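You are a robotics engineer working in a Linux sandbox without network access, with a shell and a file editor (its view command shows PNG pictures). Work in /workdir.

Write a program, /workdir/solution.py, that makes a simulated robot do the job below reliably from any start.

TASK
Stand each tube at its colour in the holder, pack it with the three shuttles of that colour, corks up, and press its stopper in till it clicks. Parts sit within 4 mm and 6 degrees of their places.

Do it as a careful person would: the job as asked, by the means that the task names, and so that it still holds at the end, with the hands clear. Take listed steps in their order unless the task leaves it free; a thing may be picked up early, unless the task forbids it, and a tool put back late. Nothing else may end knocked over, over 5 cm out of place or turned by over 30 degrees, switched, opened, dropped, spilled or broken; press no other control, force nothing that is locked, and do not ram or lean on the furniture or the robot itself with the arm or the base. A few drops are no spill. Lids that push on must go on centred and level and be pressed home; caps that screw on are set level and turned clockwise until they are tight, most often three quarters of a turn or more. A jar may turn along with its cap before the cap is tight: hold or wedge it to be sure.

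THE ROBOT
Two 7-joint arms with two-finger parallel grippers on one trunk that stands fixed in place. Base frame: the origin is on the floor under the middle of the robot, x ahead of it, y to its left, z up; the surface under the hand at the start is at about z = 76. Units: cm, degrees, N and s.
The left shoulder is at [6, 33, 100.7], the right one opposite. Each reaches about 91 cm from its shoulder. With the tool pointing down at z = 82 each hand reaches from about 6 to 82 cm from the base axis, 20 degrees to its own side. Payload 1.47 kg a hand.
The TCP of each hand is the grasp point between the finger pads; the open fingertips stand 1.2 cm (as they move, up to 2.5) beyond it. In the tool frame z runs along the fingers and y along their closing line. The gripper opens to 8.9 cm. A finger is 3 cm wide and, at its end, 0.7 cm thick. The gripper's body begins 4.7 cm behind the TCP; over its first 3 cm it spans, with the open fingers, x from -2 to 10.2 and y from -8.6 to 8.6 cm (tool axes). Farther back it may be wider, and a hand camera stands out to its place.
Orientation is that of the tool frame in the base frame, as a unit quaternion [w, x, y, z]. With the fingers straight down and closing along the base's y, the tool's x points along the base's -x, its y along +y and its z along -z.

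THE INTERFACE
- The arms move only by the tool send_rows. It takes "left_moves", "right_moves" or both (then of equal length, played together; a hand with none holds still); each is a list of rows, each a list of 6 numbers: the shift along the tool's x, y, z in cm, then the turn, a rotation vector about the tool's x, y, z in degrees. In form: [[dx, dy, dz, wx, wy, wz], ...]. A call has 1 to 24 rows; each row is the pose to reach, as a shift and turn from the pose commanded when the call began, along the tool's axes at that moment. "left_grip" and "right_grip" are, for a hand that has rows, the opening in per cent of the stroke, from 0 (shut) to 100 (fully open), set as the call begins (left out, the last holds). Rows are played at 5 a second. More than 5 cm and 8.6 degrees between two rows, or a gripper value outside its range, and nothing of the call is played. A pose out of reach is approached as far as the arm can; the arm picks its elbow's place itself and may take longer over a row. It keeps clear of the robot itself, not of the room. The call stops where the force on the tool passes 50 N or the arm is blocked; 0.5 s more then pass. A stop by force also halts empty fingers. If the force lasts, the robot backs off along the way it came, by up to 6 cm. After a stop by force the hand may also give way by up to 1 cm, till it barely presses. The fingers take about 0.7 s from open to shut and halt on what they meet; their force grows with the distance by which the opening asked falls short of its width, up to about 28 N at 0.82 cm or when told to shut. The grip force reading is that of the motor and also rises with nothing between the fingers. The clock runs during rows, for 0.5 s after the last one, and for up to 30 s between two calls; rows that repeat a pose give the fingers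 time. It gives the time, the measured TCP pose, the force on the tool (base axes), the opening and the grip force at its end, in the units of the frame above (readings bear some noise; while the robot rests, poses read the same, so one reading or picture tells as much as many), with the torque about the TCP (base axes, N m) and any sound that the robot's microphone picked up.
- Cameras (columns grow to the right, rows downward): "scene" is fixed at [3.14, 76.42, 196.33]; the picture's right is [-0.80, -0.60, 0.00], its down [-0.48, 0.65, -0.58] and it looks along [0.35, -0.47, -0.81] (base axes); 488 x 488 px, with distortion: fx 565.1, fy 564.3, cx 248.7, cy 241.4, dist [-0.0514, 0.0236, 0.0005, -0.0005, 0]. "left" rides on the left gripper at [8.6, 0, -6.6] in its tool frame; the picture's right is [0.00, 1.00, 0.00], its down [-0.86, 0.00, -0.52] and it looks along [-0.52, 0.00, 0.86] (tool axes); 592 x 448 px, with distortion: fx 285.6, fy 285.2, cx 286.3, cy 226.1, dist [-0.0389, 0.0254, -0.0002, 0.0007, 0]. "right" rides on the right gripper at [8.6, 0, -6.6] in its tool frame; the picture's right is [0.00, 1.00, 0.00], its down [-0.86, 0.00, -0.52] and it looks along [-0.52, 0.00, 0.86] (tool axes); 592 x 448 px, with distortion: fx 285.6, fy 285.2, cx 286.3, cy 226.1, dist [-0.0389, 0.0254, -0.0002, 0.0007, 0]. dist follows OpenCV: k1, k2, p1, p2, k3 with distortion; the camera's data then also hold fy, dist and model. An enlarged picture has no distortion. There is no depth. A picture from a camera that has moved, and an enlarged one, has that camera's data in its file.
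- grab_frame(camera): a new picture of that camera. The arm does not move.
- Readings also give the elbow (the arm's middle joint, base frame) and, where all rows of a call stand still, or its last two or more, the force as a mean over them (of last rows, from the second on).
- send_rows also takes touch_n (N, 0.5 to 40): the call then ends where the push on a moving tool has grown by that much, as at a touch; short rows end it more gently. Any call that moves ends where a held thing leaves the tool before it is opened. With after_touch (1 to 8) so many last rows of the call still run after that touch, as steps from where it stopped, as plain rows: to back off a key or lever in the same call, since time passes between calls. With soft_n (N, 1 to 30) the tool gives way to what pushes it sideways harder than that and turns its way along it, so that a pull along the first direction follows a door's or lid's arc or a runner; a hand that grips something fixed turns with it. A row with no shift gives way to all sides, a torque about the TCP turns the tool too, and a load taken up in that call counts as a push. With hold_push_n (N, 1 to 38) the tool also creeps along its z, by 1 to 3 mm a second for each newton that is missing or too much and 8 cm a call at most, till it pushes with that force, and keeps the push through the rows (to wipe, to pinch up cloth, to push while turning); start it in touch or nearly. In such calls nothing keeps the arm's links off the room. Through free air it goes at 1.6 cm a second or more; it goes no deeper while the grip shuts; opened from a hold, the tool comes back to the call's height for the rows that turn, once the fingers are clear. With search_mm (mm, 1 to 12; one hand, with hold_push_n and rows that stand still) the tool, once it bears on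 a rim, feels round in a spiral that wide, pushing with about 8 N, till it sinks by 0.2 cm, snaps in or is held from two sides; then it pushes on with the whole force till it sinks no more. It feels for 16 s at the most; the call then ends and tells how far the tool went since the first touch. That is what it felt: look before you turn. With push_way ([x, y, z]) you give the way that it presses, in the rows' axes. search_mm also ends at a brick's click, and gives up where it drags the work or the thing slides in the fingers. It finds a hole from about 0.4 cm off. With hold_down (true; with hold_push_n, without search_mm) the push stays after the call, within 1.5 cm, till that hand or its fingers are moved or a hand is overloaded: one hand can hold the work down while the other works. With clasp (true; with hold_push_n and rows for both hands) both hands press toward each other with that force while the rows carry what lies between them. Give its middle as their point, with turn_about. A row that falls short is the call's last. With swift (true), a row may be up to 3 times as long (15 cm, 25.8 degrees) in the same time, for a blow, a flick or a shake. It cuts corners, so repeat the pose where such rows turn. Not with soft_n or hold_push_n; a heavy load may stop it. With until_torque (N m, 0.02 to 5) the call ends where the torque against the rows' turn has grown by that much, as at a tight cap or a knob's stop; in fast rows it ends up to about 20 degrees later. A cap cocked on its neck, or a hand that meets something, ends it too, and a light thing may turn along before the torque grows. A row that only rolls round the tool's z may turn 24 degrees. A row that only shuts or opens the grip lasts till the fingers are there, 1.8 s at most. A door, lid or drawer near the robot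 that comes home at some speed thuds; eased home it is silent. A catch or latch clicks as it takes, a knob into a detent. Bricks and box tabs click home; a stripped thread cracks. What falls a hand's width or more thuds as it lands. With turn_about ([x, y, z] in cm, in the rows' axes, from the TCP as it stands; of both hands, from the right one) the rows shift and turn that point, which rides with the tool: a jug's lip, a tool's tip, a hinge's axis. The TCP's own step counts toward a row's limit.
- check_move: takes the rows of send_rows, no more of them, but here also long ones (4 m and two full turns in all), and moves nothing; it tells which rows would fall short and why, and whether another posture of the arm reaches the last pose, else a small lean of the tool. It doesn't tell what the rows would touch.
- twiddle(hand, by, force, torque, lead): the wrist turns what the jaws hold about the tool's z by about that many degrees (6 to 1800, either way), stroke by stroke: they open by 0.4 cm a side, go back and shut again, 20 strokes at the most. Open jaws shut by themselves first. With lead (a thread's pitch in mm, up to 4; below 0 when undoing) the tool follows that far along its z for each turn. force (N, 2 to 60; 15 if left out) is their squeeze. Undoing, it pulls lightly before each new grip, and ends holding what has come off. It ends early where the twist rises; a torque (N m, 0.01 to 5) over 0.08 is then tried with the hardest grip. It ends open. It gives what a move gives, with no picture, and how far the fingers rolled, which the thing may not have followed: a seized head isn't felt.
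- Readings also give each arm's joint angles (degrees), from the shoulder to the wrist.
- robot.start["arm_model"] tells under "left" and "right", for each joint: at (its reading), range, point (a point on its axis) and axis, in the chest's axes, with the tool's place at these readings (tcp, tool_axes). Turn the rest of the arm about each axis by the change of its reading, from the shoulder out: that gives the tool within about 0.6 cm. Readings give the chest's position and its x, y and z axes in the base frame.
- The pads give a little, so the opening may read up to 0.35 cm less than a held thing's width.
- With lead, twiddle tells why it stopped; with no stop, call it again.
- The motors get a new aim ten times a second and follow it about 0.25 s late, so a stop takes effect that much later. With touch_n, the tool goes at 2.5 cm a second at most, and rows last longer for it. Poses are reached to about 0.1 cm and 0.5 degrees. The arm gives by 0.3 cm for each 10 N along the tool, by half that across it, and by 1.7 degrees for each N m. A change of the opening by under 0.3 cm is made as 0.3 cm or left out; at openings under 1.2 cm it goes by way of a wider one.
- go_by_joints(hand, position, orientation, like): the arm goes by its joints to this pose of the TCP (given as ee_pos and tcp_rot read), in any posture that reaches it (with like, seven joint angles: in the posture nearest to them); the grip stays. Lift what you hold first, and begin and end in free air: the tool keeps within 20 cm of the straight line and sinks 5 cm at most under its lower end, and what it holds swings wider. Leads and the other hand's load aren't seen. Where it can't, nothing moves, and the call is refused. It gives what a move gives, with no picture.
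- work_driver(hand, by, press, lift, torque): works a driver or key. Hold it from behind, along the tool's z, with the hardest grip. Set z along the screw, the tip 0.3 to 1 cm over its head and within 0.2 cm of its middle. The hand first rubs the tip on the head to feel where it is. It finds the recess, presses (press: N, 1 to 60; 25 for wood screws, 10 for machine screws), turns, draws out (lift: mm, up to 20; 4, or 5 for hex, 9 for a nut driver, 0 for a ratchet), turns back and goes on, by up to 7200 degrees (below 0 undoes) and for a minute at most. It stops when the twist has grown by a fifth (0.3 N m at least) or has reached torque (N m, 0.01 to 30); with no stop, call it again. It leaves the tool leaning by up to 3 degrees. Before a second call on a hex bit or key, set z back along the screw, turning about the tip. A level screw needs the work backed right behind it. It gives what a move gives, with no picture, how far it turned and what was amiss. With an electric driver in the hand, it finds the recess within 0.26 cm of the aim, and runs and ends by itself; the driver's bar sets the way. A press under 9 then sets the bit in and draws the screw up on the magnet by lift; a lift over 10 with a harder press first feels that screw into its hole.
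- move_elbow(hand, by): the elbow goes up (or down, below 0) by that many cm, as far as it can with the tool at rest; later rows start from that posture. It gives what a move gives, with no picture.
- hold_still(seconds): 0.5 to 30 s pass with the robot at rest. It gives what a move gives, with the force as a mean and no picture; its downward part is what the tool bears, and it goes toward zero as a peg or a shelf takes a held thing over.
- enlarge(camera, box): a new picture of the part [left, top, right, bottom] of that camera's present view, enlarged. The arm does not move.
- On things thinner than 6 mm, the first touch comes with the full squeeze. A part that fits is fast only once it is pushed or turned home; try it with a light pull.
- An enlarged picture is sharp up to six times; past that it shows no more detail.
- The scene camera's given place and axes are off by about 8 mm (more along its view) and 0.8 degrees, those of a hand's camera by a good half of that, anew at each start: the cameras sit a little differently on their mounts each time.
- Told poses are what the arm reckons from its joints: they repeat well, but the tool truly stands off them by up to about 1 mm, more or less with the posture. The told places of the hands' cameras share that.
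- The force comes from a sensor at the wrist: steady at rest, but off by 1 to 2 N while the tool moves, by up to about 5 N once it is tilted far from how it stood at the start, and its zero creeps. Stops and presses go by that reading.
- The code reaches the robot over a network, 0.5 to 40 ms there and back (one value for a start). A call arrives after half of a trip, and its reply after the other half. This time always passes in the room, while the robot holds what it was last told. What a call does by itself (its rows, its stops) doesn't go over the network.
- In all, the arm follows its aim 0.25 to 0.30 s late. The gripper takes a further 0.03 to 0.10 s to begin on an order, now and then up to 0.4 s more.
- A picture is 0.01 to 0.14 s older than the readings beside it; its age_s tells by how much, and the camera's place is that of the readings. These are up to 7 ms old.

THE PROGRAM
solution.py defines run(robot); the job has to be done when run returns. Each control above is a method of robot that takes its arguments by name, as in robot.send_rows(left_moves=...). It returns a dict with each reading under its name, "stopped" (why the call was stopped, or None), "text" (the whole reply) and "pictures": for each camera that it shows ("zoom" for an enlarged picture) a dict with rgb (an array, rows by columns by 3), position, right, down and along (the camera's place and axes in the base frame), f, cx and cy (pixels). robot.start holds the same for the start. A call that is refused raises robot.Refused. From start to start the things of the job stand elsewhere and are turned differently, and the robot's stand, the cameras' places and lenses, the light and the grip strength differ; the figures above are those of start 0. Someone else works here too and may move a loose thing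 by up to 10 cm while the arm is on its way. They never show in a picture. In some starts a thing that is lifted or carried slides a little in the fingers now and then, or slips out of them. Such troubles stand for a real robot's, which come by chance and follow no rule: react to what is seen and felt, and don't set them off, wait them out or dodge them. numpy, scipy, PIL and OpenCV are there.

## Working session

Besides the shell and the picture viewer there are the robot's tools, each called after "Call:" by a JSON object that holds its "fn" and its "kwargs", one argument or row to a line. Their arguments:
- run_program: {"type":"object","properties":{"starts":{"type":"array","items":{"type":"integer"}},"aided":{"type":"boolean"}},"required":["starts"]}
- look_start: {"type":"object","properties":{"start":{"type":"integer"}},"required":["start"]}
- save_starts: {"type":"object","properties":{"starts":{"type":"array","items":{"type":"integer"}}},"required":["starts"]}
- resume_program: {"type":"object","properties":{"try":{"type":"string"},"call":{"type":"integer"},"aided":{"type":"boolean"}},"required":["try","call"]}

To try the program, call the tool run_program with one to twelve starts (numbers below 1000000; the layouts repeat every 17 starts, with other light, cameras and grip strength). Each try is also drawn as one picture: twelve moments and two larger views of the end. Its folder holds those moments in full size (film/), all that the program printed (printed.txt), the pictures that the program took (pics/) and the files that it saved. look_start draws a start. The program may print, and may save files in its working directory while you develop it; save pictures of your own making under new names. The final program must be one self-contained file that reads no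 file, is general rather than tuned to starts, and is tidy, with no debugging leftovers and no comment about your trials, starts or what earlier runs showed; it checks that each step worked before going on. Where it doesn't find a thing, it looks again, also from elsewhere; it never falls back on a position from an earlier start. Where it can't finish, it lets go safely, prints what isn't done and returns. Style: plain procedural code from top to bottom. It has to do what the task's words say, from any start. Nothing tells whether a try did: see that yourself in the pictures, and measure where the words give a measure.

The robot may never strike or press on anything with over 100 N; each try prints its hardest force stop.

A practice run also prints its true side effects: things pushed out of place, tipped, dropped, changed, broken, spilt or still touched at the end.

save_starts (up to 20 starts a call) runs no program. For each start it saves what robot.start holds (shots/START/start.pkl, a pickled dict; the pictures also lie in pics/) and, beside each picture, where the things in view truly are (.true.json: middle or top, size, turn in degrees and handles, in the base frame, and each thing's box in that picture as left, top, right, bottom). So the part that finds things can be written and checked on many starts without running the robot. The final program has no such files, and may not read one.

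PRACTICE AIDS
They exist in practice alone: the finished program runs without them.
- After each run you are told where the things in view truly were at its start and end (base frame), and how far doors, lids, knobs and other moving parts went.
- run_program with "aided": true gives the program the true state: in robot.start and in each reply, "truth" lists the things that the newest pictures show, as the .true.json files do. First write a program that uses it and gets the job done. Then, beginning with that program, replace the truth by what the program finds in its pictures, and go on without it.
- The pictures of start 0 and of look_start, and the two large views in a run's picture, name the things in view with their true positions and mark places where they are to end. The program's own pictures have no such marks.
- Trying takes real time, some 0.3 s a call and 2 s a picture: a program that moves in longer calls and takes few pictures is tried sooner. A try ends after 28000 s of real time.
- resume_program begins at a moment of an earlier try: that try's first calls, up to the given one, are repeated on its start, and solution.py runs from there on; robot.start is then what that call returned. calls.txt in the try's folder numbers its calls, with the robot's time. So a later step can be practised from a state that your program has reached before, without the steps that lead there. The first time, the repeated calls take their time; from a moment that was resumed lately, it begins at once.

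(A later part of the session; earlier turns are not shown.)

```bash
cd /workdir; cat src/a_head.py src/b_vision.py
```

```text
from itertools import product

import cv2
import numpy as np
from scipy.ndimage import maximum_filter
from scipy.optimize import least_squares
from scipy.spatial.transform import Rotation

UP = np.array([0.0, 0.0, 1.0])
TABLE, BOARD, HOLDER_TOP = 76.0, 76.8, 79.6
COLOURS = ("red", "green", "blue")

# Each part is a solid of revolution. Heights run along its axis from its origin: the middle of the
# tube's mouth, of the cork's dome, of the stopper's flange, of the socket's mouth. An outline is made
# of rings (height, radius, weight), walls (two heights and radii) and a dome (radius). A stopper that
# lies on its knob counts as a kind of its own, "upturned".
TUBE = [(-15.2, 3.5), (0, 3.5)]
SHUTTLE = [(-7.25, 3.02), (-1.0, 1.2), (-0.95, 1.26), (0.05, 1.26), (0.5, 1.16), (0.9, 0.89), (1.27, 0)]
STOPPER = [(-0.2, 3.5), (0, 3.5), (0.01, 1.18), (1.35, 1.18)]
SHAPES = {
    "rim": dict(profile=[(0, 3.5)], rings=[(0, 3.5, 1.0), (0, 3.2, 1.0)], walls=[], dome=0),
    "barrel": dict(profile=TUBE, rings=[(-15.2, 3.5, 0.7)], walls=[(-15.0, 3.5, -0.6, 3.5)], dome=0),
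    "cork": dict(profile=SHUTTLE, rings=[(0, 1.27, 0.5)], walls=[], dome=1.27),
    "skirt": dict(profile=SHUTTLE, walls=[(-6.6, 2.94, -3.0, 1.89)], dome=0,
                  rings=[(-7.25, 3.02, 1.0), (-3.03, 1.79, 0.4), (-2.65, 1.68, 0.25), (-2.05, 1.51, 0.25)]),
    "stopper": dict(profile=STOPPER, rings=[(0, 3.5, 1.0), (1.33, 1.17, 0.7), (0.02, 1.18, 0.3)],
                    walls=[(0.2, 1.18, 1.2, 1.18)], dome=0),
    "upturned": dict(profile=[(-1.7, 1.18), (-0.21, 1.18), (-0.2, 3.5), (0, 3.5), (0.01, 3.17), (0.8, 3.03)],
                     rings=[(0, 3.5, 1.0), (0.82, 3.03, 1.0)], walls=[], dome=0),
    "socket": dict(profile=[(0, 0)], rings=[(-0.1, 3.62, 1.0)], walls=[], dome=0),
}
PIECES = {"tube": ("rim", "barrel"), "shuttle": ("cork", "skirt"), "stopper": ("stopper", "stopper")}
for whole in ("tube", "shuttle"):
    top, rest = (SHAPES[piece] for piece in PIECES[whole])
    SHAPES[whole] = dict(rest, rings=top["rings"] + rest["rings"], dome=top["dome"])
FORMS = {"tube": ("tube",), "shuttle": ("shuttle",), "stopper": ("stopper", "upturned")}
FOOT = {"tube": 15.2, "shuttle": 7.4, "stopper": 1.0, "upturned": 1.7}
MARKS = {"tube": (3.5, 3.2), "rim": (3.5, 3.2), "shuttle": (1.3,), "stopper": (3.5,), "upturned": (3.5,),
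         "socket": (3.65,)}
SURE = {"tube": 0.45, "shuttle": 0.33, "stopper": 0.38, "upturned": 0.4, "socket": 0.52}
RIM = HOLDER_TOP - 2.4 + FOOT["tube"]
SEATED = {"tube": RIM, "shuttle": RIM + 0.8, "stopper": RIM + 0.2}
NESTING = 2.5
STACKED = BOARD + FOOT["shuttle"] + NESTING
LEVELS = {kind: [TABLE + foot, BOARD + foot] for kind, foot in FOOT.items()}
LEVELS.update(socket=[HOLDER_TOP], tube=LEVELS["tube"] + [RIM], shuttle=LEVELS["shuttle"] + [STACKED],
              stopper=LEVELS["stopper"] + [SEATED["stopper"]])
LEANS = {"tube": (6, 12, 1), "shuttle": (0, 24, 1.5), "stopper": (0, 24, 4)}
CORKS = [RIM - 14.8 + FOOT["shuttle"] + NESTING * layer for layer in range(3)]

# A part on its side: how its head may rest (height, slope of the axis), and the pattern that it shows
# from above (along the axis, aside of it, pale or coloured, weight).
STRIPE = -10.4
WIDTH = {"tube": 3.5, "shuttle": 1.27}
RESTS = {"tube": [(TABLE + 3.5, 0), (BOARD + 3.5, 0)],
         "shuttle": [(TABLE + 1.27, -14), (BOARD + 1.27, -11), (HOLDER_TOP + 1.27, 16)]}
PATTERN = {"tube": [(along, aside, 0, 0.5) for along in (-1, -4.4, -9.3, -11.5, -13, -14.5) for aside in (-2, 0, 2)]
           + [(STRIPE, aside, 1, 1) for aside in (-1, 0, 1)],
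           "shuttle": [(-0.3, -0.4, 0, 1.5), (-0.3, 0.4, 0, 1.5), (0.7, 0, 1, 1), (-1.3, 0, 1, 0.5)]
           + [(along, aside * along, 1, 0.4) for along in (-3.5, -5, -6.3) for aside in (-0.25, 0, 0.25)]}
PLAY = {"tube": (1.2, 0.8, 10, 3.3), "shuttle": (0.4, 0.4, 24, 6)}
PIVOT = {"tube": 7.6, "shuttle": 0.5}
GIRTH = {"tube": (-7.6, 3.5), "shuttle": (-6.0, 2.9)}

SHOULDER = {"left": np.array([6, 33, 100.7]), "right": np.array([6, -33, 100.7])}
SIDE = {"left": 1, "right": -1}
SURVEY = [(42, 40, 110, 0, 20), (58, 44, 110, 30, 35), (64, 26, 110, -5, 30), (60, 4, 108, -20, 40),
          (48, 14, 110, -40, 25)]
MIDWAY = (48, 15, 110, 0, 20)
POSTURE = [-10, -30, 0, 135, 0, 55, 0]
CLEAR = 96.0
SWINGS = (35, -35, 60, -60, 90, -90)

# How each part is taken: the hand's usual pitch, the openings (%) round it as it stands, round it as it
# lies and in the grip, and its width.
GRIPS = {
    "tube": dict(pitch=20, wide=95, snug=95, shut=74, width=6.9),
    "shuttle": dict(pitch=33, wide=50, snug=40, shut=24, width=2.5),
    "stopper": dict(pitch=25, wide=48, shut=0, width=2.4),
    "upturned": dict(wide=95, snug=95, shut=74, width=6.9),
}
# Grips on a part that lies: the hand's pitch if the part were upright, and its origin's x and z in the tool frame.
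LIFTS = {"tube": [(65, 2.1, -0.5), (50, 1.8, -1.0), (80, 2.3, 0.1), (88, 7.0, 0.3), (110, 11.3, 4.6)],
         "shuttle": [(89, -0.2, 1.9), (104, -0.3, 2.1), (120, -0.55, 1.9), (132, -0.7, 1.9)],
         "upturned": [(60, -0.6, 1.1), (38, -0.4, 1.0)]}


class Setback(Exception):
    """A step didn't come out as it should."""


# ---------------------------------------------------------------- cameras

def unit(v):
    return v / np.maximum(np.linalg.norm(v, axis=-1, keepdims=True), 1e-9)


def at_height(place, height):
    return np.array([place[0], place[1], height])


def camera(picture, mount):
    """The camera that took a picture, with the mount's error (shift, turn) taken out."""
    u, _, vt = np.linalg.svd(np.column_stack([picture["right"], picture["down"], picture["along"]]))
    axes = u @ vt
    return dict(
        at=np.array(picture["position"]) + axes @ mount[:3],
        axes=axes @ Rotation.from_rotvec(mount[3:]).as_matrix(),
        focal=np.array([picture["f"], picture.get("fy", picture["f"])], float),
        middle=np.array([picture["cx"], picture["cy"]], float),
        dist=np.array(picture.get("dist", np.zeros(5)), float),
        rgb=picture["rgb"])


def project(view, points):
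    q = (points - view["at"]) @ view["axes"]
    depth = np.maximum(q[..., 2], 1e-3)
    x, y = np.clip(q[..., 0] / depth, -3, 3), np.clip(q[..., 1] / depth, -3, 3)
    k1, k2, p1, p2, k3 = view["dist"]
    r = x * x + y * y
    near = np.minimum(r, 2.5)
    gain = 1 + near * (k1 + near * (k2 + near * k3))
    u = x * gain + 2 * p1 * x * y + p2 * (r + 2 * x * x)
    v = y * gain + 2 * p2 * x * y + p1 * (r + 2 * y * y)
    return np.stack([u, v], -1) * view["focal"] + view["middle"]


def sample(image, pixels):
    """The image's values at these pixels; zero outside it."""
    flat = pixels.reshape(-1, 2).astype(np.float32)
    padded = np.pad(flat, ((0, -len(flat) % 256), (0, 0))).reshape(-1, 256, 2)
    values = cv2.remap(image, padded, None, cv2.INTER_LINEAR)
    return values.reshape(padded.shape[0] * 256, -1)[:len(flat)].reshape(pixels.shape[:-1] + image.shape[2:])


def slopes(rgb, blur):
    smooth = cv2.GaussianBlur(rgb.astype(np.float32), (0, 0), blur)
    return cv2.Scharr(smooth, cv2.CV_32F, 1, 0, scale=1 / 32), cv2.Scharr(smooth, cv2.CV_32F, 0, 1, scale=1 / 32)


def edge_field(rgb, blur):
    """Per pixel: the edge's energy along twice its direction (two values), and in all. It is measured
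    against the grain and against gradual shading."""
    gx, gy = slopes(rgb, blur)
    xx, yy, xy = (gx * gx).sum(2), (gy * gy).sum(2), (gx * gy).sum(2)
    grain = (0.035 * cv2.GaussianBlur(rgb.astype(np.float32).mean(2), (0, 0), 4) + 1.2) ** 2 / blur ** 2
    shading = 2 * np.square(slopes(rgb, 6 * blur)).sum((0, 3))
    return np.dstack([xx - yy, 2 * xy, xx + yy]) / (grain + shading)[..., None]


def finger_reach(opening):
    return 1.2 + np.sqrt(5.5 ** 2 - (opening / 2 - 0.9) ** 2) - 4.2


def finger_boxes(opening):
    """The fingers and their links as boxes (low corner, high corner) in the tool frame."""
    tip, face = finger_reach(opening), opening / 2
    boxes = [((-1.5, face, tip - 3.8), (1.5, face + 0.7, tip)),
             ((-0.8, face, tip - 5.0), (0.8, face + 1.4, tip - 1.2)),
             ((-1.5, face, tip - 6.0), (1.5, face + 2.2, tip - 3.8)),
             ((-1.0, face, -6.0), (1.0, face + 4.6, tip - 5.0))]
    return boxes + [((a[0], -b[1], a[2]), (b[0], -a[1], b[2])) for a, b in boxes]


def box_points(low, high, pitch):
    steps = [np.linspace(a, b, int(np.ceil((b - a) / pitch)) + 1) for a, b in zip(low, high)]
    return np.stack(np.meshgrid(*steps), -1).reshape(-1, 3)


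def make_view(picture, mount, tcp, frame, opening):
    """A camera with its edge fields and, per pixel, how far it sees before the hand is in the way."""
    view = dict(camera(picture, mount), tcp=tcp, frame=frame)
    sees = np.full(view["rgb"].shape[:2], 200, np.float32)
    slices = []
    for low, high in finger_boxes(opening) + [((-2, -5, -5.5), (3, 5, -4.5))]:
        for z in np.linspace(low[2], high[2], 7)[:-1]:
            points = tcp + box_points((*low[:2], z), (*high[:2], z + (high[2] - low[2]) / 6), 1.5) @ frame.T
            slices.append((np.linalg.norm(points - view["at"], axis=1).min(), project(view, points)))
    for distance, pixels in sorted(slices, key=lambda piece: -piece[0]):
        cv2.fillConvexPoly(sees, cv2.convexHull(np.round(pixels).astype(np.int32)), float(distance + 0.4))
    margin = 2 * int(view["focal"][0] / 110) + 1
    view["sees"] = cv2.erode(sees, np.ones((margin, margin)), borderValue=0)
    view["edges"] = edge_field(view["rgb"], 1.0)
    blurred = edge_field(view["rgb"], view["focal"][0] / 150)
    for name, field in (("fine", view["edges"]), ("coarse", blurred)):
        view[name] = field[..., :2] / (field[..., 2:] + 1)
    return view


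def in_sight(view, points, pixels):
    return sample(view["sees"], pixels) > np.linalg.norm(points - view["at"], axis=-1)


def calibrate(pictures):
    """The mount's error that makes the table's pattern agree between these pictures, or None."""
    sift, spots = cv2.SIFT_create(1500, contrastThreshold=0.02), []
    for picture in pictures:
        view = camera(picture, np.zeros(6))
        keys, marks = sift.detectAndCompute(cv2.cvtColor(view["rgb"], cv2.COLOR_RGB2GRAY), None)
        if len(keys) < 20:
            continue
        (fx, fy), (cx, cy) = view["focal"], view["middle"]
        pixels = np.array([key.pt for key in keys]).reshape(-1, 1, 2) - 0.25
        flat = cv2.undistortPoints(pixels, np.array([[fx, 0, cx], [0, fy, cy], [0, 0, 1]]), view["dist"])
        spots.append((picture, np.c_[flat[:, 0], np.ones(len(keys))], marks))

    def on_table(picture, rays, mount):
        view = camera(picture, mount)
        rays = rays @ view["axes"].T
        return view["at"][:2] + rays[:, :2] * (TABLE - view["at"][2]) / rays[:, 2:]

    pairs = []
    for i, (first, rays_a, marks_a) in enumerate(spots):
        for second, rays_b, marks_b in spots[:i]:
            matches = cv2.BFMatcher().knnMatch(marks_a, marks_b, k=2)
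            matches = [m for m, rival in matches if m.distance < 0.75 * rival.distance]
            a, b = rays_a[[m.queryIdx for m in matches]], rays_b[[m.trainIdx for m in matches]]
            gap = on_table(first, a, np.zeros(6)) - on_table(second, b, np.zeros(6))
            close = np.linalg.norm(gap, axis=1) < 2.5
            if close.sum() >= 20:
                flat = cv2.findHomography(a[close, :2], b[close, :2], cv2.RANSAC, 0.0035)[1][:, 0] > 0
                pairs.append((first, a[close][flat], second, b[close][flat]))
    if len(pairs) < 4:
        return None

    def gaps(mount):
        parts = [on_table(p, a, mount) - on_table(q, b, mount) for p, a, q, b in pairs]
        return np.concatenate(parts).ravel() * 38 / (38 - mount[2])

    return least_squares(gaps, np.zeros(6), loss="soft_l1", f_scale=0.05).x


# ---------------------------------------------------------------- outlines

def outline(kind, view, places, axes, density=1.0):
    """For each pose: points on the part's outline, their tangents and weights (zero where hidden)."""
    shape = SHAPES[kind]
    rise = ((view["at"] - places) * axes).sum(1, keepdims=True)
    out = view["at"] - places - rise * axes + 1e-4
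    off = np.linalg.norm(out, axis=1, keepdims=True)
    local = np.stack([out / off, np.cross(axes, out / off), axes], 1)
    pieces = []

    def add(point, tangent, weight):
        columns = np.broadcast_arrays(*point, *tangent, weight, off)
        pieces.append(np.stack(columns[:7], -1))

    for height, radius, weight in shape["rings"]:
        t = np.linspace(0, 2 * np.pi, int(density * (20 + 8 * radius)), endpoint=False)
        add((radius * np.cos(t), radius * np.sin(t), height), (-np.sin(t), np.cos(t), 0), weight)
    for h1, r1, h2, r2 in shape["walls"]:
        slope = (r2 - r1) / (h2 - h1)
        cos = (r1 + slope * (rise - h1)) / off
        height = np.linspace(h1, h2, int(density * min(2 + 2 * (h2 - h1), 14)))
        radius = r1 + slope * (height - h1)
        for side in (-1, 1):
            sin = side * np.sqrt(np.maximum(1 - cos ** 2, 0))
            add((radius * cos, radius * sin, height), (slope * cos, slope * sin, 1),
                np.clip(2 - 2 * abs(cos), 0, 1))
    if shape["dome"]:
        far = np.hypot(off, rise)
        lift, wide = shape["dome"] ** 2 / far, shape["dome"] * np.sqrt(1 - (shape["dome"] / far) ** 2)
        vx, vz = off / far, rise / far
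        t = np.linspace(0, 2 * np.pi, int(density * 40), endpoint=False)
        height = lift * vz + wide * vx * np.cos(t)
        add((lift * vx - wide * vz * np.cos(t), wide * np.sin(t), height),
            (vz * np.sin(t), np.cos(t), -vx * np.sin(t)), 1.0 * (height > -0.05))
    points, tangents, weights = np.split(np.concatenate(pieces, 1), [3, 6], -1)
    sight = unit(np.stack([off, 0 * off, rise], -1) - points)
    path = points[:, :, None] + sight[:, :, None] * np.array([0.15, 0.4, 1, 2, 4, 6, 7, 8, 12])[:, None]
    solid = np.interp(path[..., 2], *np.transpose(shape["profile"]), left=0, right=0)
    hidden = (np.hypot(path[..., 0], path[..., 1]) < solid - 0.02).any(2)
    # What shows right beside the head's edge would only be taken for that edge.
    passing = points - sight * points[..., 2:] / np.maximum(sight[..., 2:], 0.1)
    beside = np.linalg.norm(passing, axis=-1) < np.interp(0, *np.transpose(shape["profile"])) + 0.25
    length = np.linalg.norm(np.cross(unit(tangents), sight), axis=-1)
    weights = weights[..., 0] * length * ~(hidden | beside & (points[..., 2] < -0.5))
    return places[:, None] + points @ local, tangents @ local, weights


def across(view, points, tangents):
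    """Pixels of outline points and twice the direction across the outline there, as (cos, sin)."""
    pixels = project(view, points)
    tx, ty = np.moveaxis(unit(project(view, points + 0.02 * tangents) - pixels), -1, 0)
    return pixels, np.stack([ty * ty - tx * tx, -2 * tx * ty], -1)


def tally(kind, views, places, axes, scale):
    """For each pose: how much of the outline follows edges in the pictures, and how much is in sight."""
    places, axes = np.broadcast_arrays(np.atleast_2d(places), np.atleast_2d(axes))
    density = 1.0 if scale == "fine" else 0.5
    total, seen = 0, 0
    for view in views:
        points, tangents, weights = outline(kind, view, places, axes, density)
        pixels, normal = across(view, points, tangents)
        weights = weights * in_sight(view, points, pixels) / density
        total = total + (weights * (sample(view[scale], pixels) * normal).sum(-1)).sum(1)
        seen = seen + weights.sum(1)
    return total, seen


def agreement(kind, views, place, axis):
    """How well the pictures' edges follow the outline, from about 0 (chance) to 1."""
    total, seen = tally(kind, views, place, axis, "fine")
    return float(total[0] / (seen[0] + 8))


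def evidence(kind, views, places, axes, scale="fine"):
    """For each pose: what speaks for it. An outline that is hidden counts neither for nor against."""
    total, seen = tally(kind, views, places, axes, scale)
    return total - 0.25 * seen


def refine(kind, views, place, axis, spread, reach=0.3, frame=np.eye(3)):
    """Fits a pose to the edges near its outline. Spread: how far it may be off along and about
    the frame's axes (three in cm, three in degrees)."""
    place, axis = np.array(place, float), np.array(axis, float)
    stiff = np.kron(np.eye(2), frame.T) / (np.array(spread) * np.repeat([1, np.pi / 180], 3))[:, None]
    moved, steps = np.zeros(6), np.linspace(-1, 1, 25)
    for width in np.geomspace(reach, 0.08, 6):
        rows, gaps, trust = [], [], []
        for view in views:
            points, tangents, weights = (v[0] for v in outline(kind, view, place[None], axis[None], 2))
            sight = points - view["at"]
            pixel = np.linalg.norm(sight, axis=1) / view["focal"][0]
            normal = unit(np.cross(sight, tangents))
            span = np.maximum(1.5 * width, 2.5 * pixel)
            pixels = project(view, points[:, None] + (span[:, None] * steps)[..., None] * normal[:, None])
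            energy = (sample(view["edges"], pixels)[..., :2] * across(view, points, tangents)[1][:, None]).sum(-1)
            before, here, after = energy[:, :-4], energy[:, 2:-2], energy[:, 4:]
            peak = (here >= energy[:, 1:-3]) & (here >= energy[:, 3:-1]) & (here > 0.1)
            merit = peak * np.sqrt(abs(here) / (abs(here) + 6)) * np.exp(-2 * steps[2:-2] ** 2)
            best = np.arange(len(points)), merit.argmax(1)
            bend = np.maximum(2 * here[best] - before[best] - after[best], 1e-6)
            gaps.append(span * (steps[2:-2][best[1]] + np.clip((after[best] - before[best]) / bend, -1, 1) / 12))
            rows.append(np.c_[normal, np.cross(points - place, normal)])
            strong = peak[best] * abs(here[best]) / (abs(here[best]) + 1)
            trust.append(weights * strong * in_sight(view, points, pixels[:, 12]) / (0.1 ** 2 + (2 * pixel) ** 2))
        rows, gaps, trust = map(np.concatenate, (rows, gaps, trust))
        step = np.zeros(6)
        for _ in range(4):
            weight = trust / (1 + ((gaps - rows @ step) / (0.5 * width)) ** 2) ** 2
            step = np.linalg.solve((rows.T * weight) @ rows + stiff.T @ stiff,
                                   (rows.T * weight) @ gaps - stiff.T @ stiff @ moved)
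        moved += step
        place, axis = place + step[:3], Rotation.from_rotvec(step[3:]).apply(axis)
    return place, axis


def ring_map(views, middle, half, radii, pitch=0.125):
    """Over a level square: how well the edges follow rings of these radii round each spot."""
    x, y = (m + np.arange(-h, h + pitch / 2, pitch) for m, h in zip(middle, np.broadcast_to(half, 2) + radii[0]))
    spots = np.stack(np.broadcast_arrays(x[None], y[:, None], middle[2]), -1)
    n = int(radii[0] / pitch) + 3
    kx, ky = np.meshgrid(*[np.arange(-n, n + 1) * pitch] * 2)
    r = np.hypot(kx, ky) + 1e-6
    ring = sum(np.exp(-0.5 * ((r - radius) / 0.09) ** 2) for radius in radii)
    ring /= ring.sum()
    total, seen = 0, 0
    for view in views:
        pixels = project(view, spots)
        free = np.float32(in_sight(view, spots, pixels) & (unit(view["at"] - spots)[..., 2] > 0.6))
        if free.any():
            field = edge_field(sample(view["rgb"], pixels), 1.0)
            field = field[..., :2] * (free / (field[..., 2] + 1))[..., None]
            total = total + cv2.filter2D(field[..., 0], -1, ring * (kx * kx - ky * ky) / r ** 2)
            total = total + cv2.filter2D(field[..., 1], -1, ring * 2 * kx * ky / r ** 2)
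            seen = seen + cv2.filter2D(free, -1, ring)
    score = np.zeros(spots.shape[:2]) + total / (seen + 0.5)
    edge = int(radii[0] / pitch)
    return spots[edge:-edge, edge:-edge], score[edge:-edge, edge:-edge]


def ring_peaks(views, middle, half, radii, count):
    spots, score = ring_map(views, middle, half, radii)
    peaks = (score == maximum_filter(score, 13)) & (score > 0.08)
    order = np.argsort(-score[peaks])[:count]
    return spots[peaks][order], score[peaks][order]
```

```bash
cd /workdir; cat src/c_find.py
```

```text
# ---------------------------------------------------------------- finding the parts

def square_to(axis):
    first = unit(np.cross(axis, [0.31, 0.95, 0.07]))
    return first, np.cross(axis, first)


def fan(axis, widest, step):
    """Directions up to so many degrees off an axis, about a step apart."""
    first, second = square_to(axis)
    found = [np.array([axis], float)]
    for tilt in np.radians(np.arange(step, widest + 0.1, step)):
        t = np.linspace(0, 2 * np.pi, max(int(360 * np.sin(tilt) / step), 1), endpoint=False)[:, None]
        found.append(np.cos(tilt) * axis + np.sin(tilt) * (np.cos(t) * first + np.sin(t) * second))
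    return np.concatenate(found)


def lean(axis, towards=UP):
    return np.degrees(np.arccos(np.clip(axis @ towards, -1, 1)))


def lies(part):
    return lean(part["axis"]) > 45 or part["kind"] == "upturned"


def looks(view, points):
    """Of each point in a grid: whether it shows red, green, blue or pale, and whether it shows at all."""
    pixels = project(view, points)
    rgb = (sample(view["rgb"], pixels).astype(np.float32) + 2) / 257
    hue, vivid, bright = np.moveaxis(cv2.cvtColor(rgb, cv2.COLOR_RGB2HSV), -1, 0)
    return np.array([((hue < 12) | (hue > 335)) & (vivid > 0.42), (abs(hue - 122) < 62) & (vivid > 0.2),
                     (abs(hue - 240) < 35) & (vivid > 0.28), (vivid < 0.35) & (bright > 0.15),
                     bright > 0]) * np.float32(in_sight(view, points, pixels))


def shares(views, place, axis, low, high):
    """Of a strip of a part's surface, given by its two edges (height, radius): the shares that
    look red, green, blue and pale."""
    first, second = square_to(axis)
    t = np.linspace(0, 2 * np.pi, 36, endpoint=False)[:, None]
    out = np.cos(t) * first + np.sin(t) * second
    strip = np.linspace(low, high, 5)
    points = place + strip[:, :1, None] * axis + strip[:, 1:, None] * out
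    normals = unit((high[0] - low[0]) * out + (low[1] - high[1]) * axis)
    sums = np.zeros(5)
    for view in views:
        sight = view["at"] - points
        weight = np.maximum((unit(sight) * normals).sum(-1) - 0.15, 0) / np.linalg.norm(sight, axis=-1)
        sums += (weight * view["focal"][0] * looks(view, points)).sum((1, 2))
    return sums[:4] / (sums[4] + 1e-6)


def surface_of(kind, views, place, axis):
    """The colour of a part at this pose, and how like such a part its surface looks (0.3 to 1)."""
    if kind == "tube":
        tint = shares(views, place, axis, (-5, 3.5), (-1, 3.5))
        surface = 1 - shares(views, place, axis, (0, 3.42), (0, 3.28))[:3].sum()
    elif kind == "shuttle":
        tint = shares(views, place, axis, (-0.75, 1.28), (-0.25, 1.28))
        surface = shares(views, place, axis, (0.7, 1.07), (1.2, 0.4))[3]
    elif kind == "socket":
        tint = shares(views, place, axis, (-2.4, 2.5), (-2.4, 0.5))
        surface = 2 * tint[:3].max()
    else:
        tint = np.zeros(4)
        surface = shares(views, place, axis, (0, 3.2), (0, 1.0))[3]
    second, first = np.sort(tint[:3])[1:]
    return COLOURS[tint[:3].argmax()] if first > max(0.15, 2 * second) else None, min(1.0, 0.3 + surface)


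def judge(kind, views, place, axis):
    """A part at this pose, with its colour and a score from its outline and its surface together."""
    colour, likeness = surface_of(kind, views, place, axis)
    return dict(kind=kind, place=place, axis=axis, colour=colour, score=agreement(kind, views, place, axis) * likeness)


def best_fit(kind, views, places, axes, spread, frame=np.eye(3), tries=3):
    """Tries these poses, fits the few best that differ, and gives the fit that the edges bear out best."""
    places, axes = (v.reshape(-1, 3) for v in np.broadcast_arrays(places, axes))
    scores, fits = evidence(kind, views, places, axes, "coarse"), []
    for _ in range(min(tries, len(scores))):
        i = scores.argmax()
        fits.append(refine(kind, views, places[i], axes[i], spread, 0.15, frame))
        scores[np.linalg.norm(places - places[i], axis=1) + 7 * np.linalg.norm(axes - axes[i], axis=1) < 0.3] = -1e9
    return max(fits, key=lambda pose: evidence(kind, views, *pose)[0])


def fit_level(kind, views, spot, half):
    """The best place of an upright part or a mouth whose height is about known."""
    places = spot + box_points((-half, -half, 0), (half, half, 0), 0.08)
    return best_fit(kind, views, places, UP, (0.2, 0.2, 0.15, 0.05, 0.05, 1))[0]


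def find_mouth(kind, views, spot):
    """The place of a socket's mouth or a tube's rim that is near this spot and at its height."""
    peaks = ring_peaks(views, spot, 2.0, MARKS[kind], 1)[0]
    fits = [fit_level(kind, views, start, 0.48) for start in (spot, *peaks)]
    mouth = max(fits, key=lambda place: evidence(kind, views, place, UP)[0])
    if agreement(kind, views, mouth, UP) < 0.3:
        raise Setback(f"the {kind} isn't where it should be")
    return at_height(mouth, spot[2])


def facing(views, spot, count=5):
    """The views that show a spot best."""
    patch = spot + box_points((-2, -2, 0), (2, 2, 0), 2)
    worth = [in_sight(view, patch, project(view, patch)).mean() * max(unit(view["at"] - spot)[2] - 0.5, 0)
             for view in views]
    return [views[i] for i in np.argsort(worth)[::-1][:count] if worth[i] > 0.03]


def fit_standing(kind, views, spot):
    """The best pose of a part near this spot. It may stand level, or lean on a board's edge."""
    sight = np.mean([(view["at"] - spot) / (view["at"] - spot)[2] for view in views], 0)
    levels = [height - spot[2] for height in LEVELS[kind] if abs(height - spot[2]) < 2]
    fits = [(fit_level(kind, views, spot + level * sight, 0.32), UP) for level in levels]
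    margins = [0] * len(fits)
    if kind in PIECES:
        (head, body), (least, widest, step) = PIECES[kind], LEANS[kind]
        axes = fan(UP, widest, step)
        axes = axes[lean(axes) >= least]
        for level in (-0.7, -0.2, 0.3):
            places = spot + level * sight + box_points((-0.3, -0.3, 0), (0.3, 0.3, 0), 0.1)
            place = best_fit(head, views, places, UP, (0.2, 0.2, 0.15, 0.1, 0.1, 1), tries=1)[0]
            pose = best_fit(body, views, place, axes, (0.1, 0.1, 0.1, step, step, 1), tries=1)
            fits.append(refine(kind, views, *pose, (0.1, 0.1, 0.1, 1, 1, 1), 0.1))
            margins.append(2 * len(views) ** 0.5)
    if kind == "upturned":
        places = spot + box_points((-0.9, -0.9, -0.4), (0.9, 0.9, 0), 0.4)
        fits.append(best_fit(kind, views, places[:, None], fan(UP, 36, 9), (0.3, 0.3, 0.3, 5, 5, 5)))
        margins.append(2 * len(views) ** 0.5)
    best = np.argmax([evidence(kind, views, *pose)[0] - margin for pose, margin in zip(fits, margins)])
    return judge(kind, views, *fits[best])


def find_standing(kind, views, middle, half, count):
    """The standing parts of a kind in a level square, the surest first."""
    spots, scores = ring_peaks(views, middle, half, MARKS[kind], 5 * count)
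    tries = [(score, spot, facing(views, spot)) for spot, score in zip(spots, scores)]
    tries.sort(key=lambda one: -one[0] * surface_of(kind, one[2], one[1], UP)[1])
    found = [fit_standing(kind, near, spot) for _, spot, near in tries[:count] if near]
    return distinct([part for part in found if part["score"] > SURE[kind]
                     and (kind != "shuttle" or part["colour"] or lean(part["axis"]) < 9)])


def fit_lying(kind, views, place, axis):
    """The best pose of a part that lies on its side about so: resting in a usual way, or else freely."""
    ahead, (wide, long, widest, step), fits = unit(axis * [1, 1, 0]), PLAY[kind], []
    own = np.column_stack([UP, np.cross(ahead, UP), ahead])
    usual = [(at_height(place, height), unit(ahead + np.tan(np.radians(slope)) * UP), 0)
             for height, slope in RESTS[kind] if abs(height - place[2]) < 0.7]
    for *pose, free in usual + [(place, axis, 1)]:
        for share in (1, 0.4):
            axes = fan(pose[1], share * widest, share * step)
            axes = axes[abs(axes[:, 2] - pose[1][2]) < free + np.radians(share * step) / 2][:, None]
            steps = box_points((-0.4 * free, -wide, -long), (0.4 * free, wide, long), 0.4)
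            places = pose[0] + PIVOT[kind] * (axes - pose[1]) + share * steps @ own.T
            pose = best_fit(kind, views, places, axes, (0.01 + 0.3 * free, 0.3, 0.3, 3, 3, 3), own, 2)
        fits.append((evidence(kind, views, *pose)[0] - 2 * len(views) * free, pose))
    place, axis = max(fits, key=lambda fit: fit[0])[1]
    if kind == "tube":
        ends = [(place, axis), (place - FOOT[kind] * axis, -axis)]
        place, axis = max(ends, key=lambda pose: shares(views, *pose, (STRIPE - 0.15, 3.5), (STRIPE + 0.15, 3.5))[3])
    return judge(kind, views, place, axis)


def find_lying(kind, colour, views, middle, half, count):
    """The parts of a kind and colour that lie on their sides in a level square, the surest first."""
    x, y = (m + np.arange(-h, h, 0.25) for m, h in zip(middle, half))
    cells = np.stack(np.meshgrid(np.arange(len(x)), np.arange(len(y))), -1)
    turns = np.radians(np.arange(0, 360, 7.5))
    ways, tries = np.c_[np.cos(turns), np.sin(turns)], []
    for height, slope in RESTS[kind]:
        spots = np.stack(np.broadcast_arrays(x[None], y[:, None], height + 0.95 * WIDTH[kind]), -1)
        tints = sum(looks(view, spots) * (unit(view["at"] - spots)[..., 2] > 0.55) for view in views)
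        tints = np.float32(np.log(0.15 + tints[[COLOURS.index(colour), 3]] / (tints[4] + 0.3)))
        tints = [cv2.GaussianBlur(tint, (0, 0), 0.7) + 2 for tint in tints]
        scores = np.array([sum(weight * sample(tints[pale], cells + 4 * (along * way + aside * way[::-1] * [-1, 1]))
                               for along, aside, pale, weight in PATTERN[kind]) for way in ways])
        peaks = (scores == maximum_filter(scores, 15, mode="wrap")) & (scores > 0.5 * scores.max())
        for way, row, column in np.argwhere(peaks):
            axis = unit(np.r_[ways[way], np.tan(np.radians(slope))])
            tries.append((scores[way, row, column], np.array([x[column], y[row], height]), axis))
    tries.sort(key=lambda one: -one[0])
    tries = [(facing(views, spot - PIVOT[kind] * axis, 4), spot, axis) for _, spot, axis in tries[:count]]
    found = [fit_lying(kind, *one) for one in tries if one[0]]
    return distinct([part for part in found if part["score"] > SURE[kind] and part["colour"] == colour])


def distinct(parts):
    kept = []
    for part in sorted(parts, key=lambda part: -part["score"]):
        room = 2.0 if part["kind"] == "shuttle" else 5.0
        if all(np.linalg.norm(part["place"] - other["place"]) > room for other in kept):
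            kept.append(part)
    return kept


def blot_out(view, kind, place, axis):
    """The view without what this part covers."""
    first, second = square_to(axis)
    t = np.linspace(0, 2 * np.pi, 36)[:, None]
    points = [place + h * axis + (r + 0.1) * (np.cos(t) * first + np.sin(t) * second)
              for h, r in SHAPES[kind]["profile"]]
    sees = view["sees"].copy()
    cv2.fillConvexPoly(sees, cv2.convexHull(project(view, np.concatenate(points)).astype(np.int32)), 0)
    return dict(view, sees=sees)


def from_hand(view):
    """The view in the tool's frame."""
    return dict(view, at=view["frame"].T @ (view["at"] - view["tcp"]), axes=view["frame"].T @ view["axes"])


def fit_held(kind, views, held):
    """A part's pose in the tool frame, and its score. It may have slid or swung between the pads."""
    views, (place, axis), (head, body) = [from_hand(view) for view in views], held, PIECES[kind]
    own = np.column_stack([np.cross([0, 1, 0], axis), [0, 1, 0], axis])

    def likelier(piece, stayed, moved):
        gain = evidence(piece, views, *moved)[0] - evidence(piece, views, *stayed)[0]
        return moved if gain > 3 * len(views) ** 0.5 else stayed

    spread = (0.15, 0.15, 0.1, 0.1, 0.1, 1)
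    places = place + box_points((-0.75, -0.15, -0.9), (0.75, 0.15, 0.45), 0.15) @ own.T
    place, axis = likelier(head, refine(head, views, place, axis, spread, 0.2, own),
                           best_fit(head, views, places, axis, spread, own))
    spread = (0.01, 0.01, 0.01, 1, 1, 1)
    axes = fan(axis, *{"tube": (12, 0.5), "shuttle": (30, 1), "stopper": (21, 3)}[kind])
    axes = axes[abs(axes[:, 1]) < (0.27 if kind == "shuttle" else 0.02)]
    place, axis = likelier(body, refine(body, views, place, axis, spread, 0.15, own),
                           best_fit(body, views, place, axes, spread, own, 6))
    return (place, axis), min(agreement(head, views, place, axis), agreement(kind, views, place, axis))


def count_corks(views, mouth):
    """How many shuttles a tube holds, from how deep the top cork is; 0 if no cork shows."""
    places = [fit_level("cork", views, np.array([mouth[0], mouth[1], height]), 0.48) for height in CORKS]
    scores = [agreement("cork", views, place, UP) for place in places]
    return 1 + int(np.argmax(scores)) if max(scores) > 0.3 else 0
```

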